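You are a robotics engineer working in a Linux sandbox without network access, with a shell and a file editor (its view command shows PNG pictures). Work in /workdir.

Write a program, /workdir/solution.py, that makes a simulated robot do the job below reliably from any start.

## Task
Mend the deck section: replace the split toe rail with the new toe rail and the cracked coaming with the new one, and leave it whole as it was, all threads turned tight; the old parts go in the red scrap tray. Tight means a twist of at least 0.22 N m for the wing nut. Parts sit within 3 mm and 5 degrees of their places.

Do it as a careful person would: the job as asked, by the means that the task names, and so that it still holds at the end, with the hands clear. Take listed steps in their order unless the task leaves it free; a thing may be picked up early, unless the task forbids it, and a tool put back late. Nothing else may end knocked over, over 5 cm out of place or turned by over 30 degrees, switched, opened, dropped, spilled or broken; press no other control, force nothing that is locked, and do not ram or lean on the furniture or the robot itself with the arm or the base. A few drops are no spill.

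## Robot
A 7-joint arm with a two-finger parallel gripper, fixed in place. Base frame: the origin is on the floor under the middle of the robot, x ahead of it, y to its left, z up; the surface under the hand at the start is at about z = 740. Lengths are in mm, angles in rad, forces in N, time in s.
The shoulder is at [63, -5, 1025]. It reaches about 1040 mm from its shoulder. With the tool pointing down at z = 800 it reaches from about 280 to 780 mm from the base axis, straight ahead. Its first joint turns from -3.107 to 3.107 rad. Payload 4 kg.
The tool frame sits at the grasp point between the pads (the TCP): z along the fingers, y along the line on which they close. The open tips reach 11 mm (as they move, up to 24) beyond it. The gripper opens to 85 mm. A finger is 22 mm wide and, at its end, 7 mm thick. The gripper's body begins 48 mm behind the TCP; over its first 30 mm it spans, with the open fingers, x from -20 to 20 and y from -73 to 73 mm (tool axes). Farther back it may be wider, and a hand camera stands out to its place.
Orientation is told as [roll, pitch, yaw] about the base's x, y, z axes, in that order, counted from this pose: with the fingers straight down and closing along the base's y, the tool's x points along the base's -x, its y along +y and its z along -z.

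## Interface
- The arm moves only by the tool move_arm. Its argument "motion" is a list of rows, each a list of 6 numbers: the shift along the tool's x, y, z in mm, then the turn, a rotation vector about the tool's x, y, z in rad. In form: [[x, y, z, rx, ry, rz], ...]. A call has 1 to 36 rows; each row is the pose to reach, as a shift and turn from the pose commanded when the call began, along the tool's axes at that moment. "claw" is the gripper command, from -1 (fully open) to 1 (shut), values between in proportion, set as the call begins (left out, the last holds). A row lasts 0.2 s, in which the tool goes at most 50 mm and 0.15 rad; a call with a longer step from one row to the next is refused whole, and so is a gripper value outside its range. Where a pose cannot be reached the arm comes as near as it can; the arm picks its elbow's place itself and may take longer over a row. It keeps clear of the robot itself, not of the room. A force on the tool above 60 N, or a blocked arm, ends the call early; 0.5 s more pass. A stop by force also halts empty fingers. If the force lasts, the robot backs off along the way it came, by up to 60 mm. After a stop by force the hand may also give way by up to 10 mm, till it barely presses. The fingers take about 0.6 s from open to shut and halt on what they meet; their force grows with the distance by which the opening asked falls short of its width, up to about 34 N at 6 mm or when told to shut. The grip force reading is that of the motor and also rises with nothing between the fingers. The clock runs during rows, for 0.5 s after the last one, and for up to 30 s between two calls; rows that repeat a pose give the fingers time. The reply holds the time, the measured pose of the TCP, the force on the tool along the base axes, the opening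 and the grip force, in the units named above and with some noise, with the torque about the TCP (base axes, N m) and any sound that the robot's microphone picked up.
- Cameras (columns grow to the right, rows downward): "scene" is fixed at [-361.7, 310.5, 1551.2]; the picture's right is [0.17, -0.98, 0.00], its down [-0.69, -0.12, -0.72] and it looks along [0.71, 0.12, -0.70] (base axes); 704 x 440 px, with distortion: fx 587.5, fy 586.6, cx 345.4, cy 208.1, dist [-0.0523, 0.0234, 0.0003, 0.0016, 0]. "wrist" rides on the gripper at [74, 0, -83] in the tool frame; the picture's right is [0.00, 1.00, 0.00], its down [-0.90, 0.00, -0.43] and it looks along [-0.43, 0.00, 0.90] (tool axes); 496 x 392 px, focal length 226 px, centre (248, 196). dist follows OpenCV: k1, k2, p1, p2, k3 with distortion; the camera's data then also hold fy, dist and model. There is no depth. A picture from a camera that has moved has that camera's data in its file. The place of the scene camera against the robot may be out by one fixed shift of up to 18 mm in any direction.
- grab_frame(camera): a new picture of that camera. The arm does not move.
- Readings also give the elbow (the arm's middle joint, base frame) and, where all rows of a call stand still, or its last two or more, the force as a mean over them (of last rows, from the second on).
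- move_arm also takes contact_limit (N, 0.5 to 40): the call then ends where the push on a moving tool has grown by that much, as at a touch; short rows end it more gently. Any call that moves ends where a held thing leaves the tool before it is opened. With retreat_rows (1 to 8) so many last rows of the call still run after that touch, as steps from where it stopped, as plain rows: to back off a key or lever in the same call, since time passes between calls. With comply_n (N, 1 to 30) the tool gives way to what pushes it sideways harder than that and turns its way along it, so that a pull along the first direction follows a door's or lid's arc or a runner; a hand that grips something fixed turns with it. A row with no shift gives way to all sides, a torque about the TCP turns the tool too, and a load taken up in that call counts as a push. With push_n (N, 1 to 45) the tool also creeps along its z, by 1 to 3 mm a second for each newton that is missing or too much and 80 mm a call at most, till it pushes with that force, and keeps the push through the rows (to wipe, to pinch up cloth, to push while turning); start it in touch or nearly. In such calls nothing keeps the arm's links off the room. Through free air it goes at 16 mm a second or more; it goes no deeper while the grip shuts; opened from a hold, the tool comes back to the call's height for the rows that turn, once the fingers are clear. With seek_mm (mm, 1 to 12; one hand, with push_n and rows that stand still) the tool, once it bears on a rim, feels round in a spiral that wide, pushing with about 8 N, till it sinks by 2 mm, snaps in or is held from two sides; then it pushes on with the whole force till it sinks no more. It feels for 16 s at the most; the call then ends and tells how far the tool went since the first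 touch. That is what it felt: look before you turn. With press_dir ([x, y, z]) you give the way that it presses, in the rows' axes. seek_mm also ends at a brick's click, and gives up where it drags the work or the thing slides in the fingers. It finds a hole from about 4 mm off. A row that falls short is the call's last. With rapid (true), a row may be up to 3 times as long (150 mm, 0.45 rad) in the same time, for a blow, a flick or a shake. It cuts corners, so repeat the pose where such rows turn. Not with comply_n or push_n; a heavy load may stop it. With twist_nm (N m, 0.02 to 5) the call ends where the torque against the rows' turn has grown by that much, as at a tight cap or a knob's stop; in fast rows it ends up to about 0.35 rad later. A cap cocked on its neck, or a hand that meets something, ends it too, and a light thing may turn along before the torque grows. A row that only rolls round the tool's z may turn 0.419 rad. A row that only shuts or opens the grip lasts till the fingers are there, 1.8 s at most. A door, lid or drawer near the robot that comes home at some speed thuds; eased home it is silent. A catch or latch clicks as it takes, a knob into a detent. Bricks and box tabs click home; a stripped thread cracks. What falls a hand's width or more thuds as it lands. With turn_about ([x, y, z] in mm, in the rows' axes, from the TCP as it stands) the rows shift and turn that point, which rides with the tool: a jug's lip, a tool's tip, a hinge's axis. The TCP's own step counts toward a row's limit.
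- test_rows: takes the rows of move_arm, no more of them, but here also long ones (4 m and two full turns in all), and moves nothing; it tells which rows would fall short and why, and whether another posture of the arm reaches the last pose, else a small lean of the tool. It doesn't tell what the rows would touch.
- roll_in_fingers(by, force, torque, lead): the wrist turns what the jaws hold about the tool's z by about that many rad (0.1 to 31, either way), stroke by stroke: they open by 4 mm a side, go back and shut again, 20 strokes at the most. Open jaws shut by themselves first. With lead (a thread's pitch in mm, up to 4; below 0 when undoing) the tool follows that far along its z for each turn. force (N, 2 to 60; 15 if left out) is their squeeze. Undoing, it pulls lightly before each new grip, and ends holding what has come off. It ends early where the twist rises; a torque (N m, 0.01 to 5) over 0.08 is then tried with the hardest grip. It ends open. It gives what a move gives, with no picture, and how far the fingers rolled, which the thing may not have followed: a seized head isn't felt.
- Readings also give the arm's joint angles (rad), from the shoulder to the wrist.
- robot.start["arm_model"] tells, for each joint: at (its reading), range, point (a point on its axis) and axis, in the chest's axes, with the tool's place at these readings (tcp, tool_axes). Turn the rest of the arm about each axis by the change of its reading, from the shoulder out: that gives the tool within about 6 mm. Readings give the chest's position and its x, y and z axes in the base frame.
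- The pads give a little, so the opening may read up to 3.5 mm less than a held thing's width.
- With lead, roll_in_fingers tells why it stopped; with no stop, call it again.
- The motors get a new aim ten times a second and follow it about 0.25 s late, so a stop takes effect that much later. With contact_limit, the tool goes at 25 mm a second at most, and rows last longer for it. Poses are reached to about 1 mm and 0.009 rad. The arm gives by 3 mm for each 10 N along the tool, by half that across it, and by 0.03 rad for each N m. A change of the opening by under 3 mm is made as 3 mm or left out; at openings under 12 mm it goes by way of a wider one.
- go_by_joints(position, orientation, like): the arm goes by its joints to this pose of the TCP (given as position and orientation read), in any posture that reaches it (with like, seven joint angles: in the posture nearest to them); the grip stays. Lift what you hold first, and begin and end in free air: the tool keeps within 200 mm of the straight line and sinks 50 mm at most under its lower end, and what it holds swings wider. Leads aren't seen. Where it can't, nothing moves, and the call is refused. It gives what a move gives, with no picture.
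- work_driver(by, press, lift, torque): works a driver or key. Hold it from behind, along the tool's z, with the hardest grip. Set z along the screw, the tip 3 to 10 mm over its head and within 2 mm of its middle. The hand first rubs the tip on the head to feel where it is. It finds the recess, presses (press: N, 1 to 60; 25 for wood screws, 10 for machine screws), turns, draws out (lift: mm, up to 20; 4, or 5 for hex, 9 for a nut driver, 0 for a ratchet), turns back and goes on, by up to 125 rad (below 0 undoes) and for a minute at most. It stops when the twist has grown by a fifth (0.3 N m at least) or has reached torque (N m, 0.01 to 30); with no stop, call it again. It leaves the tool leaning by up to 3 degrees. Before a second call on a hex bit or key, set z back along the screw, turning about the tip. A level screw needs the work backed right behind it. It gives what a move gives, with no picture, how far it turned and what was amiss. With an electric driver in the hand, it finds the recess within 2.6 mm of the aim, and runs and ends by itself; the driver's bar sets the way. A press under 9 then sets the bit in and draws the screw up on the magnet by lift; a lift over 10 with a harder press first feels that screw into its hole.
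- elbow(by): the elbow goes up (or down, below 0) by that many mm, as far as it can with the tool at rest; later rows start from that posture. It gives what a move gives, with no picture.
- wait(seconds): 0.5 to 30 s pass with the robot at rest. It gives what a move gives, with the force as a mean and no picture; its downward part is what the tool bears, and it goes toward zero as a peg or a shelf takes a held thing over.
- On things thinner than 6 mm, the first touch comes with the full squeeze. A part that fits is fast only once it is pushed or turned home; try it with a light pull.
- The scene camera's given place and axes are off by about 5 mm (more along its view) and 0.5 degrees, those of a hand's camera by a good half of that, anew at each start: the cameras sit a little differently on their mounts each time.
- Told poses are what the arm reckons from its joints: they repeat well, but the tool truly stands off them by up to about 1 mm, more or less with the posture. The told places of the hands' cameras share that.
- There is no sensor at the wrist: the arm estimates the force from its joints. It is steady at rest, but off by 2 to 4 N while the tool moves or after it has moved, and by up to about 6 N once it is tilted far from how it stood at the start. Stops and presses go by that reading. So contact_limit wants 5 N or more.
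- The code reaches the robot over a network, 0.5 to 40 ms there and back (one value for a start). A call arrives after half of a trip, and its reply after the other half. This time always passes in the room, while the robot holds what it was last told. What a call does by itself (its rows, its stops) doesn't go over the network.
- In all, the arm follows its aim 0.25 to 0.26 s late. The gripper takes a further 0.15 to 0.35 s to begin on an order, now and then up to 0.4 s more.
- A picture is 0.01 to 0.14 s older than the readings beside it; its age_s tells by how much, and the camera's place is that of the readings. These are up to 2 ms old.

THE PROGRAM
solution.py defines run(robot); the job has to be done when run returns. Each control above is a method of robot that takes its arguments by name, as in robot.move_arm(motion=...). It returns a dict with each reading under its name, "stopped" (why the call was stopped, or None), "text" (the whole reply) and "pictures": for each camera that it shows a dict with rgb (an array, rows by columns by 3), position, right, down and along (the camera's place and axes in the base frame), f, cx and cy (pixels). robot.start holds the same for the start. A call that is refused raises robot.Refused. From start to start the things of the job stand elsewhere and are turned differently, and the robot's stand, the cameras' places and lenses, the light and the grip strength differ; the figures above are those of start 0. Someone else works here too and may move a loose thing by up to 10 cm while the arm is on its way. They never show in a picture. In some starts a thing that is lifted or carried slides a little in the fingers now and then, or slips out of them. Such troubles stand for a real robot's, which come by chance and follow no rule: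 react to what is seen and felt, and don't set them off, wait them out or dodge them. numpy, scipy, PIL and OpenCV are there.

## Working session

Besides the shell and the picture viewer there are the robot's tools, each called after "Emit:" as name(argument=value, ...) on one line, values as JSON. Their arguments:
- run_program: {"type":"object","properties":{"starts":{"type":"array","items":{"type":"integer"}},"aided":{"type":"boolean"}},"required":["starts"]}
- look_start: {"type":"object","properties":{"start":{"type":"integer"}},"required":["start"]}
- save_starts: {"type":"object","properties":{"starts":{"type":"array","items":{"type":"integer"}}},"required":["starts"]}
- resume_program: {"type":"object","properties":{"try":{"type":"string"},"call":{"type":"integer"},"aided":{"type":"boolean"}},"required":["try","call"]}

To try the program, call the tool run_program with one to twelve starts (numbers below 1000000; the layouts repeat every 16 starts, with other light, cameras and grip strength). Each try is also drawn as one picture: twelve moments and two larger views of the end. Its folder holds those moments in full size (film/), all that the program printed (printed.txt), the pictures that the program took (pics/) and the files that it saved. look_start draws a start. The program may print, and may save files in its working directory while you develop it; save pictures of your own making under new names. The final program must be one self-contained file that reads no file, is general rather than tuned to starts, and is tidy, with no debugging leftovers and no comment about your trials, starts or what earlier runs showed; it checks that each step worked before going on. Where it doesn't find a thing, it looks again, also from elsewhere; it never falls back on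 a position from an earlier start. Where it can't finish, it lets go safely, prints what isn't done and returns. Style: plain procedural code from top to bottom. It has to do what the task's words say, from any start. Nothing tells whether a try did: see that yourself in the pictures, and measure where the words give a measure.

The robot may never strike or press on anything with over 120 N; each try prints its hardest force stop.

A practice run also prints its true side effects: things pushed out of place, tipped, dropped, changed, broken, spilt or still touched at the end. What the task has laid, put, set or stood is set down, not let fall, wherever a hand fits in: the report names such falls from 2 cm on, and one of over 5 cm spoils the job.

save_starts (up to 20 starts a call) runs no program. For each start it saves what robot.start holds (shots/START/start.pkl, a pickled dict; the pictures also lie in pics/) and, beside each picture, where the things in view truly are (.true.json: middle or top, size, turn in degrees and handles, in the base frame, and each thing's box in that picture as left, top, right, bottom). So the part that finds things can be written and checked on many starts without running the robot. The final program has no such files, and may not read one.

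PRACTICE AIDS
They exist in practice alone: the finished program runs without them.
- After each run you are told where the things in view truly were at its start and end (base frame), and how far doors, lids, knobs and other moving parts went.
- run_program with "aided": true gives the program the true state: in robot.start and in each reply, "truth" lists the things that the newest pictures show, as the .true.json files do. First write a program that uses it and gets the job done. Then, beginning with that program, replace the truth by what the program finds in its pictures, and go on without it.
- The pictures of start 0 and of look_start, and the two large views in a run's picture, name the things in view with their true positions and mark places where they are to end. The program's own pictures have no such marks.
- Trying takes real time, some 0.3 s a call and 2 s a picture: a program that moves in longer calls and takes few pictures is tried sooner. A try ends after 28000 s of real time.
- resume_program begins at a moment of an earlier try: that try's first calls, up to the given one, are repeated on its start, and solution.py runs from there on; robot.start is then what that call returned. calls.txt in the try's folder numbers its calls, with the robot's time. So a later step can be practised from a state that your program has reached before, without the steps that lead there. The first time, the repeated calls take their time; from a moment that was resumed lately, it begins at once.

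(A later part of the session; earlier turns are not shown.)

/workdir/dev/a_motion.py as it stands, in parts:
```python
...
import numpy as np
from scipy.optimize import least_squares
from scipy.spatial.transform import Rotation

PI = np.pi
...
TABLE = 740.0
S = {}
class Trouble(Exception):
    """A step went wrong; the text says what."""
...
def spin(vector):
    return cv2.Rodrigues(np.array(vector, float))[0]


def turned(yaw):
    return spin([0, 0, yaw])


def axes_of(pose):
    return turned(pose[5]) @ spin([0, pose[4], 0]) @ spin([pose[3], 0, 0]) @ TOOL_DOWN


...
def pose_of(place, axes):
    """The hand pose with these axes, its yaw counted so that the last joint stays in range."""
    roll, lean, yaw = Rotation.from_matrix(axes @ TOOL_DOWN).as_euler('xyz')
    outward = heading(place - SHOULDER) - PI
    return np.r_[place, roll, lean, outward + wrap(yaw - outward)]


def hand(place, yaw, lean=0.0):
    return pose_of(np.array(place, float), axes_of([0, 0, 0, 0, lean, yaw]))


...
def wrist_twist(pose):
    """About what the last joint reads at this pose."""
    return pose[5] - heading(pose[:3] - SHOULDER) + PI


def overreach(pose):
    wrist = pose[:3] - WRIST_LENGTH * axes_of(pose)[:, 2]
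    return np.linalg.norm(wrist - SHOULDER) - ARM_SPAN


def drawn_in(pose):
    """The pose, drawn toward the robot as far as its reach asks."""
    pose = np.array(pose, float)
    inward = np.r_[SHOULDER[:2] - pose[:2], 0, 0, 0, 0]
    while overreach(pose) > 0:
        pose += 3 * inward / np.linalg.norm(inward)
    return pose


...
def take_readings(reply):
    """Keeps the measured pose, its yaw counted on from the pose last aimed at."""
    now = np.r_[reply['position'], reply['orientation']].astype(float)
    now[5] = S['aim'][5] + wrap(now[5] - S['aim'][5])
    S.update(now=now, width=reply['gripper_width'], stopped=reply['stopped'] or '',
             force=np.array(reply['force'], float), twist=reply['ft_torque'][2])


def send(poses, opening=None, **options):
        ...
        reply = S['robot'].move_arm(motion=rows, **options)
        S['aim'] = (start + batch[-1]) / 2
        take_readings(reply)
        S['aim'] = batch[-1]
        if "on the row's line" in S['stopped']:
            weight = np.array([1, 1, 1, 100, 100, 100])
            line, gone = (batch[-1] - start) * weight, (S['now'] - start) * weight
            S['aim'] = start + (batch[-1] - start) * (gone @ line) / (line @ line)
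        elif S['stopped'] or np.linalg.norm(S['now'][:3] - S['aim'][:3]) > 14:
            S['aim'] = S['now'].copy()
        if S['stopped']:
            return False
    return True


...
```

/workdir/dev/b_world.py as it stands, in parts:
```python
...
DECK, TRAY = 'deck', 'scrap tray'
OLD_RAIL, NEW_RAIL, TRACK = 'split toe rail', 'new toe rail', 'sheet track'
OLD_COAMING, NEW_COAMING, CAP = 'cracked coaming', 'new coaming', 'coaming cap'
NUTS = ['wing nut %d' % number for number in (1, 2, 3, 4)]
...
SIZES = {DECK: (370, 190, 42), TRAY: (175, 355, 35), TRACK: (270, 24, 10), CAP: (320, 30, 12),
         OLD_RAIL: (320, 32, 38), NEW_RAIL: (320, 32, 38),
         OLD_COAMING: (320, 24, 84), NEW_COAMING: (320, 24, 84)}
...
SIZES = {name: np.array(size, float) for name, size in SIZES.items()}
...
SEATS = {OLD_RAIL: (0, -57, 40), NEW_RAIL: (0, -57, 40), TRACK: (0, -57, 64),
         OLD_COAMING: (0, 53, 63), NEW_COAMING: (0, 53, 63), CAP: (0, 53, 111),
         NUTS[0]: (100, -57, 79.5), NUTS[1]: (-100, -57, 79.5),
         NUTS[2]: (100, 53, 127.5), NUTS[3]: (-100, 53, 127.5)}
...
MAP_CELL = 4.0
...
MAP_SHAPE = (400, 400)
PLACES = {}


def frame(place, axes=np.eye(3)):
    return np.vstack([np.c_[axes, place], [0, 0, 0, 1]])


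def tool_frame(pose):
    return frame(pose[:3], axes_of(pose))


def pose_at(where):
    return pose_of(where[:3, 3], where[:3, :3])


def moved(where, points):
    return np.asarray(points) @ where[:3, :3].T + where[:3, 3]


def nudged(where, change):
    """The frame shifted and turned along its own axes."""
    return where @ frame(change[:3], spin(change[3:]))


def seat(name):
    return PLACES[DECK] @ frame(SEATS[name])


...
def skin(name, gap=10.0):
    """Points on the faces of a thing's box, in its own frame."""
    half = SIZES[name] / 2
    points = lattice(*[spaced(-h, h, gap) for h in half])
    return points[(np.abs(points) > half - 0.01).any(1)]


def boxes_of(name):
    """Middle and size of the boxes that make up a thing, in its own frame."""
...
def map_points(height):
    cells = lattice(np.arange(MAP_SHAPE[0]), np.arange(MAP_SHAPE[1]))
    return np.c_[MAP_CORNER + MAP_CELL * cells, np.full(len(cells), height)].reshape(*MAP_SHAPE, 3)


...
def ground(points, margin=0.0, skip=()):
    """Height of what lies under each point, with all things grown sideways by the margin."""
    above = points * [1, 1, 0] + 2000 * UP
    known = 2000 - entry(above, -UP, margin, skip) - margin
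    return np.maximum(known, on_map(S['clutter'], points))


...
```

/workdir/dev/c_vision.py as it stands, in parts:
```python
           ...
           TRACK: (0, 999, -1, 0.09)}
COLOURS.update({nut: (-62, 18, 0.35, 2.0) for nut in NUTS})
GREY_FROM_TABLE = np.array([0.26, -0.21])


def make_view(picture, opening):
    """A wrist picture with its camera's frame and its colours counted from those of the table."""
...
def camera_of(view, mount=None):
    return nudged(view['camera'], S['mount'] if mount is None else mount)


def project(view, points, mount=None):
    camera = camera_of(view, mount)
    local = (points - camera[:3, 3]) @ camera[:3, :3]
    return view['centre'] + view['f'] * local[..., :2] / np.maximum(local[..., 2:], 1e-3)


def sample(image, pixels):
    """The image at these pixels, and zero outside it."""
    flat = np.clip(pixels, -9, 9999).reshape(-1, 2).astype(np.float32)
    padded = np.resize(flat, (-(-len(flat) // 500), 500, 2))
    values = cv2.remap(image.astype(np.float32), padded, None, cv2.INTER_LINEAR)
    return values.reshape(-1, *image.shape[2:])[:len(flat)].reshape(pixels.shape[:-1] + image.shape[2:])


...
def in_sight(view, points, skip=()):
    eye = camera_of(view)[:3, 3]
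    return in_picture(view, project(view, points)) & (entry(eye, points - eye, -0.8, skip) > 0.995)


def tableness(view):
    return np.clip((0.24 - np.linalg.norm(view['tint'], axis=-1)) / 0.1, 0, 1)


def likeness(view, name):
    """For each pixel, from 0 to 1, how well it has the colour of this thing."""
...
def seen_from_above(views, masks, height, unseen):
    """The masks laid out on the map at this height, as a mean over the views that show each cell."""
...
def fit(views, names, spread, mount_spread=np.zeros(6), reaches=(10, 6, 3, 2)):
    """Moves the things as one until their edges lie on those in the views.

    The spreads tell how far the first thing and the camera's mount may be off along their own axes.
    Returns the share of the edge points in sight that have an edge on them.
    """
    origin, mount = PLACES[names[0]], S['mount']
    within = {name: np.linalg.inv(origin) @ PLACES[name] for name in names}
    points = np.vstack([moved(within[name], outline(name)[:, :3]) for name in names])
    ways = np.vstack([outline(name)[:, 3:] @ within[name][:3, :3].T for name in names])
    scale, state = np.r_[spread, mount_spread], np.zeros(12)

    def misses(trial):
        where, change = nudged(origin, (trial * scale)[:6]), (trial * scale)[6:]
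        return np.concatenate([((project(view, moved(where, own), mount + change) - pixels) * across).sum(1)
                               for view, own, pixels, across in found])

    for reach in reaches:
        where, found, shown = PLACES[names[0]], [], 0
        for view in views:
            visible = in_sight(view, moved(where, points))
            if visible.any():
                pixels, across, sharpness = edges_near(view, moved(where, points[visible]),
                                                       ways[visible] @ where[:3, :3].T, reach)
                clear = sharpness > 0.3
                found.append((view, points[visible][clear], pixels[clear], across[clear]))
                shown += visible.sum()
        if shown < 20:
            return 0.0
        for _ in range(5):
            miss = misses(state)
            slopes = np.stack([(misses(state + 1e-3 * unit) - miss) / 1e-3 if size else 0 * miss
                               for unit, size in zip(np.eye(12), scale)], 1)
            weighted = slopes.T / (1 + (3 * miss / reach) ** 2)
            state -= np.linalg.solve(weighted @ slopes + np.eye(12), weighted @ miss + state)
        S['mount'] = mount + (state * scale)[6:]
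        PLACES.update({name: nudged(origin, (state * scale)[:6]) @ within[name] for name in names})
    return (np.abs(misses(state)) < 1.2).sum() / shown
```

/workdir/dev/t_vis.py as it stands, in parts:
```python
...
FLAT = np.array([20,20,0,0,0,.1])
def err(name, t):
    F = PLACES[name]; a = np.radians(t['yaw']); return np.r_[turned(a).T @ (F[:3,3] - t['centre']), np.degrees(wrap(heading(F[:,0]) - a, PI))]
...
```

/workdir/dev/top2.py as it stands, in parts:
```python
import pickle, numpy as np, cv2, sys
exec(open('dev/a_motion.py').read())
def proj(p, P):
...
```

```bash
cd /workdir && python - <<'EOF'
s=open('dev/a_motion.py').read()
s=s.replace('''             force=np.array(reply['force'], float), twist=reply['ft_torque'][2])
''','''             joints=reply['joint angles'])
    held = S['held']
    if held:
        PLACES[held] = tool_frame(now) @ np.linalg.inv(S['grasp'])
        if 'left the tool' in S['stopped'] or S['width'] < 2:
            S.update(held=None, aim=now.copy())
            raise Trouble('the %s slipped out of the fingers' % held)
''')
s=s.replace("S = {}\n","S = {}\nPLACES = {}\n")
s=s.replace("S['aim'][:3]) > 14:","S['aim'][:3]) > 6:")
s=s.replace('''def axes_of(pose):''','''def frame(place, axes=np.eye(3)):
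    return np.vstack([np.c_[axes, place], [0, 0, 0, 1]])


def moved(where, points):
    return np.asarray(points) @ where[:3, :3].T + where[:3, 3]


def nudged(where, change):
    """The frame shifted and turned along its own axes."""
    return where @ frame(change[:3], spin(change[3:]))


def lattice(*axes):
    return np.stack(np.meshgrid(*axes, indexing='ij'), -1).reshape(-1, len(axes))


def spaced(low, high, gap):
    return np.linspace(low, high, int(np.ceil(abs(high - low) / gap)) + 1)


def axes_of(pose):''')
s=s.replace('''def hand(place''','''def tool_frame(pose):
    return frame(pose[:3], axes_of(pose))


def pose_at(where):
    return pose_of(where[:3, 3], where[:3, :3])


def hand(place''')
s=s.replace('''def drawn_in(pose):''','''def in_reach(pose):
    return (overreach(pose) <= 0 and abs(wrist_twist(pose)) < 2.65
            and np.linalg.norm(pose[:2]) > 290)


def drawn_in(pose):''')
s=s.replace("from scipy.optimize import least_squares\n","")
open('dev/a_motion.py','w').write(s)
s=open('dev/b_world.py').read()
import re
for fn in ('frame','tool_frame','pose_at','moved','nudged','lattice','spaced'):
    s=re.sub(r'def %s\(.*?\n\n\n'%fn,'',s,count=1,flags=re.S)
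s=s.replace("PLACES = {}\n","")
open('dev/b_world.py','w').write(s)
s=open('dev/c_vision.py').read()
s=s.replace('''    Returns the share of the edge points in sight that have an edge on them.''','''    Returns the share of the edge points in sight that have an edge on them: of those on lengthwise
    edges or of the others, whichever is less.''')
s=s.replace('''        where, found, shown = PLACES[names[0]], [], 0''','''        where, found, shown, sharp = PLACES[names[0]], [], [], []''')
s=s.replace('''                shown += visible.sum()
        if shown < 20:''','''                shown += list(np.abs(ways[visible, 0]) > 0.99)
                sharp += list(clear)
        if sum(sharp) < 20:''')
s=s.replace('''    return (np.abs(misses(state)) < 1.2).sum() / shown
''','''    lengthwise, hit = np.array(shown), np.array(sharp)
    hit[hit.copy()] = np.abs(misses(state)) < 1.4
    return min(hit[group].mean() for group in (lengthwise, ~lengthwise) if group.sum() >= 6)


def has_colour(view, name):
    """Whether what shows of the thing's place has the thing's colour."""
    points = moved(PLACES[name], skin(name) * [0.97, 0.6, 1])
    points = points[in_sight(view, points)]
    return len(points) > 10 and sample(likeness(view, name), project(view, points)).mean() > 0.4


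def brassiness(view):
    """For each pixel, from 0 to 1, how far it stands out from its surroundings toward brass."""
    coded = np.clip(128 + 80 * view['tint'], 0, 255).astype(np.uint8)
    around = (np.dstack([cv2.medianBlur(coded[..., i].copy(), 51) for i in (0, 1)]) - 128.0) / 80
    toward = BRASS - around
    share = ((view['tint'] - around) * toward).sum(-1) / np.maximum((toward ** 2).sum(-1), 0.15)
    return np.clip(share / 0.7, 0, 1) * view['open']


def nut_pieces():
    """The boss and the wings as convex bodies, in the nut's own frame."""
    ring = np.arange(0, 2 * PI, PI / 8)
    boss = np.vstack([np.c_[radius * np.cos(ring), radius * np.sin(ring), z + 0 * ring]
                      for radius, z in ((8.5, -10.5), (7, 1.5))])
    profile = [(7, -9.5), (14, -6.5), (20.5, 2.5), (20.5, 7.5), (18, 10.5), (14, 9.5), (7, -0.5)]
    wing = np.array([(x, y, z) for x, z in profile for y in (-1.8, 1.8)])
    return [boss, wing, wing * [-1, 1, 1]]


def climb(score, start, spread, rounds=14, tries=40):
    """The frame near this one with the best score, found by ever narrower random trials."""
    chance, mean, spread = np.random.default_rng(0), np.zeros(6), np.array(spread, float)
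    for _ in range(rounds):
        trials = mean + spread * chance.standard_normal((tries, 6))
        best = trials[np.argsort([-score(nudged(start, trial)) for trial in trials])[:tries // 5]]
        mean, spread = best.mean(0), 0.4 * spread + 0.6 * best.std(0)
    return nudged(start, mean)


def fit_nut(views, name, spread):
    """Moves the nut until its shape covers the brass in the views; returns how well they overlap."""
    pieces, windows = nut_pieces(), []
    for view in views:
        middle = project(view, PLACES[name][:3, 3])
        zoom = np.linalg.norm(camera_of(view)[:3, 3] - PLACES[name][:3, 3]) / view['f'] / 0.5
        cells = lattice(np.arange(160), np.arange(160))[:, ::-1].reshape(160, 160, 2)
        windows.append((view, middle, zoom, sample(brassiness(view), middle + (cells - 80) / zoom)))

    def shapes(where):
        for view, middle, zoom, brass in windows:
            shape = np.zeros((160, 160), np.uint8)
            for piece in pieces:
                corners = 80 + zoom * (project(view, moved(where, piece)) - middle)
                cv2.fillConvexPoly(shape, cv2.convexHull(np.rint(8 * corners).astype(np.int32)), 1, shift=3)
            yield shape, brass

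    PLACES[name] = climb(lambda where: sum((brass[shape > 0] - 0.4).sum() for shape, brass in shapes(where)),
                         PLACES[name], spread)
    return min(brass[shape > 0].sum() / (1 + np.maximum(shape, brass * cv2.dilate(shape, np.ones((21, 21)))).sum())
               for shape, brass in shapes(PLACES[name]))


def covered(view):
    """The pixels on which known things, or the fingers, lie."""
    cover = np.uint8(~view['open'])
    for name, where in PLACES.items():
        for middle, size in boxes_of(name):
            corners = moved(where, middle + lattice(*[(-half, half) for half in np.array(size) / 2 + 6]))
            if (moved(np.linalg.inv(camera_of(view)), corners)[:, 2] > 10).all():
                cv2.fillConvexPoly(cover, cv2.convexHull(np.rint(project(view, corners)).astype(np.int32)), 1)
    return cover > 0


def map_table(views):
    """Maps the bare table, and how high unknown things on it may reach, by where its blue shows."""
    blues = [tableness(view) for view in views]
    bare = seen_from_above(views, [blue > 0.5 for blue in blues], TABLE, 0) > 0.05
    strange = seen_from_above(views, [~covered(view) for view in views], TABLE, 0) > 0.05
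    points = map_points(TABLE)
    behind = moved(np.linalg.inv(PLACES[DECK]), points)[..., 1] > -SIZES[DECK][1] / 2
    solid = cv2.morphologyEx(np.uint8(strange & ~bare & behind), cv2.MORPH_OPEN, np.ones((4, 4))) > 0
    heights = np.full(MAP_SHAPE, TABLE, np.float32)
    for height in np.arange(TABLE + 20, TABLE + 300, 20):
        heights[solid] = height
        for view, blue in zip(views, blues):
            solid[solid] = sample(blue * view['open'], project(view, map_points(height)[solid])) < 0.5
    S['clutter'] = cv2.dilate(heights, np.ones((5, 5)))
    S['table edge'] = MAP_CELL * cv2.distanceTransform(np.uint8(bare | behind), cv2.DIST_L2, 5)
    S['bare'] = MAP_CELL * cv2.distanceTransform(np.uint8(bare), cv2.DIST_L2, 5)
''')
s=s.replace("COLOURS.update({nut: (-62, 18, 0.35, 2.0) for nut in NUTS})\n","")
s=s.replace("GREY_FROM_TABLE = np.array([0.26, -0.21])\n","GREY_FROM_TABLE = np.array([0.26, -0.21])\nBRASS = np.array([0.65, -1.05])\n")
open('dev/c_vision.py','w').write(s)
EOF
cat > dev/t_nut.py <<'EOF'
exec(open('dev/t_vis.py').read().split("if __name__")[0])
import json
def load(f, w):
    j = json.load(open(f'runs/{f}_wrist.json')); j['rgb'] = cv2.imread(f'runs/{f}_wrist.png')[..., ::-1]; return make_view(j, w)
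S['mount'] = np.r_[1.49, -0.08, -12., np.radians([-0.04, -0.1, 0.12])]
ims = []
for f, w, c in (('013_start0/pics/475', 50, [369,157]), ('013_start0/pics/378', 30, [368,582]), ('012_start0/pics/571', 32, [85,439]), ('013_start0/pics/469', 24, [368,582])):
    v = load(f, w); t0 = time.time()
    PLACES[NUTS[0]] = frame([c[0] + 3, c[1] - 2, 750.5], turned(np.radians(125)))
    q = fit_nut([v], NUTS[0], [4,4,0,0,0,.3]); print(f, round(q,2), err(NUTS[0], dict(centre=[*c, 750.5], yaw=112)), round(time.time()-t0,2))
    ims.append(np.uint8(255*brassiness(v)))
PLACES.clear()
maps = []
for s in (0,9,11,15):
    V, T = pickle.load(open(f'runs/010_start{s}/views.pkl', 'rb')); T = {t['name']: t for t in T}
    for v in V: T.update({t['name']: t for t in v['truth']})
    T[TRAY] = T['red scrap tray']; S['mount'] = np.zeros(6)
    W = [make_view(v['pic'], v['width']) for v in V]
    D = turned(np.radians(T[TRACK]['yaw'])); F0 = PLACES[DECK] = frame(np.array(T[TRACK]['centre']) - D @ SEATS[TRACK], D)
    names = [DECK, OLD_RAIL, TRACK, OLD_COAMING, CAP]
    for n in names[1:] + NUTS: PLACES[n] = seat(n)
    for n in (NEW_RAIL, NEW_COAMING, TRAY): PLACES[n] = frame(T[n]['centre'], turned(np.radians(T[n]['yaw'])))
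    for sub in ([4,6,9,10], [4,5,6,9,10], range(4,11)):
        S['mount'] = np.zeros(6); q = fit([W[i] for i in sub], names, FLAT, np.r_[3,3,7,.006,.006,.006], reaches=(10,8,6,4,3,2,2))
        print(s, round(q,2), (np.linalg.inv(F0) @ PLACES[DECK])[:2,3], S['mount'][:3], np.degrees(S['mount'][3:]))
    print([(n[:9], has_colour(W[i], n)) for n, i in ((NEW_RAIL,11),(NEW_COAMING,13),(TRAY,15),(CAP,4),(TRACK,6))])
    t0 = time.time(); map_table([W[i] for i in (1,2,3,4,6,9,10,11,13,15)]); print('map', round(time.time()-t0,1), T.get('leaflet'))
    g = ground(map_points(0).reshape(-1,3)).reshape(MAP_SHAPE)
    maps.append(np.dstack([np.uint8(S['bare'] > 0)*160, np.uint8(np.clip((g - 740)*.9 + 40*(g > 741), 0, 255)), np.uint8(S['clutter'] > 741)*150])[::-1, ::-1])
cv2.imwrite('/tmp/m.png', np.vstack([cv2.cvtColor(cv2.resize(np.hstack(ims), (1600, 316)), cv2.COLOR_GRAY2BGR), np.hstack(maps)]))
EOF
python dev/t_nut.py
```

```text
013_start0/pics/475 0.65 [-2.31 -0.38  0.    0.73] 0.09
013_start0/pics/378 0.67 [-0.24 -0.93  0.    1.33] 0.09
012_start0/pics/571 0.73 [0.13 0.34 0.   3.27] 0.09
013_start0/pics/469 0.6 [-0.42 -0.66  0.    0.93] 0.08
0 0.92 [0.94 0.14] [  1.04   0.33 -12.  ] [ 0.04 -0.03 -0.06]
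0 0.92 [1.24 0.12] [  1.83   0.29 -11.97] [ 0.03 -0.16  0.25]
0 0.92 [ 1.17 -0.01] [  1.49  -0.09 -12.01] [-0.05 -0.1   0.12]
[('new toe r', np.True_), ('new coami', np.True_), ('scrap tra', np.True_), ('coaming c', np.True_), ('sheet tra', np.True_)]
map 1.0 {'name': 'leaflet', 'centre': [616.0, 660.0, 873.0], 'size': [420.0, 193.0, 265.0], 'yaw': -34.0, 'tilt': 0, 'foot_top_z': [740.0, 1005.0]}
9 0.98 [-0.17  0.24] [ 0.72  0.58 -6.42] [-0.09 -0.18 -0.03]
9 0.98 [-0.07  0.22] [ 1.08  0.52 -6.39] [-0.11 -0.24  0.1 ]
9 0.96 [-0.07  0.18] [ 1.06  0.52 -6.34] [-0.11 -0.24  0.06]
[('new toe r', np.True_), ('new coami', np.True_), ('scrap tra', np.True_), ('coaming c', np.True_), ('sheet tra', np.True_)]
map 0.6 {'name': 'leaflet', 'centre': [852.0, 578.0, 873.0], 'size': [420.0, 193.0, 265.0], 'yaw': -48.0, 'tilt': 0, 'foot_top_z': [740.0, 1005.0]}
11 0.95 [0.94 0.5 ] [ 0.54 -1.69  5.87] [ 0.08  0.31 -0.09]
11 0.95 [0.96 0.47] [ 0.83 -1.62  5.85] [ 0.08  0.26 -0.04]
11 0.92 [0.9  0.39] [ 0.7  -1.56  5.98] [ 0.1   0.27 -0.13]
[('new toe r', np.True_), ('new coami', np.True_), ('scrap tra', np.True_), ('coaming c', np.True_), ('sheet tra', np.True_)]
map 0.7 {'name': 'leaflet', 'centre': [780.0, 672.0, 873.0], 'size': [420.0, 193.0, 265.0], 'yaw': -60.0, 'tilt': 0, 'foot_top_z': [740.0, 1005.0]}
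15 0.97 [0.77 1.74] [1.21 2.31 4.52] [-0.07  0.18  0.35]
15 0.97 [0.72 1.7 ] [1.35 2.26 4.53] [-0.09  0.15  0.34]
15 0.97 [0.55 1.59] [1.02 2.19 4.74] [-0.11  0.2   0.2 ]
[('new toe r', np.True_), ('new coami', np.True_), ('scrap tra', np.True_), ('coaming c', np.True_), ('sheet tra', np.True_)]
map 0.6 {'name': 'leaflet', 'centre': [987.0, 40.0, 873.0], 'size': [420.0, 193.0, 265.0], 'yaw': -73.0, 'tilt': 0, 'foot_top_z': [740.0, 1005.0]}
```

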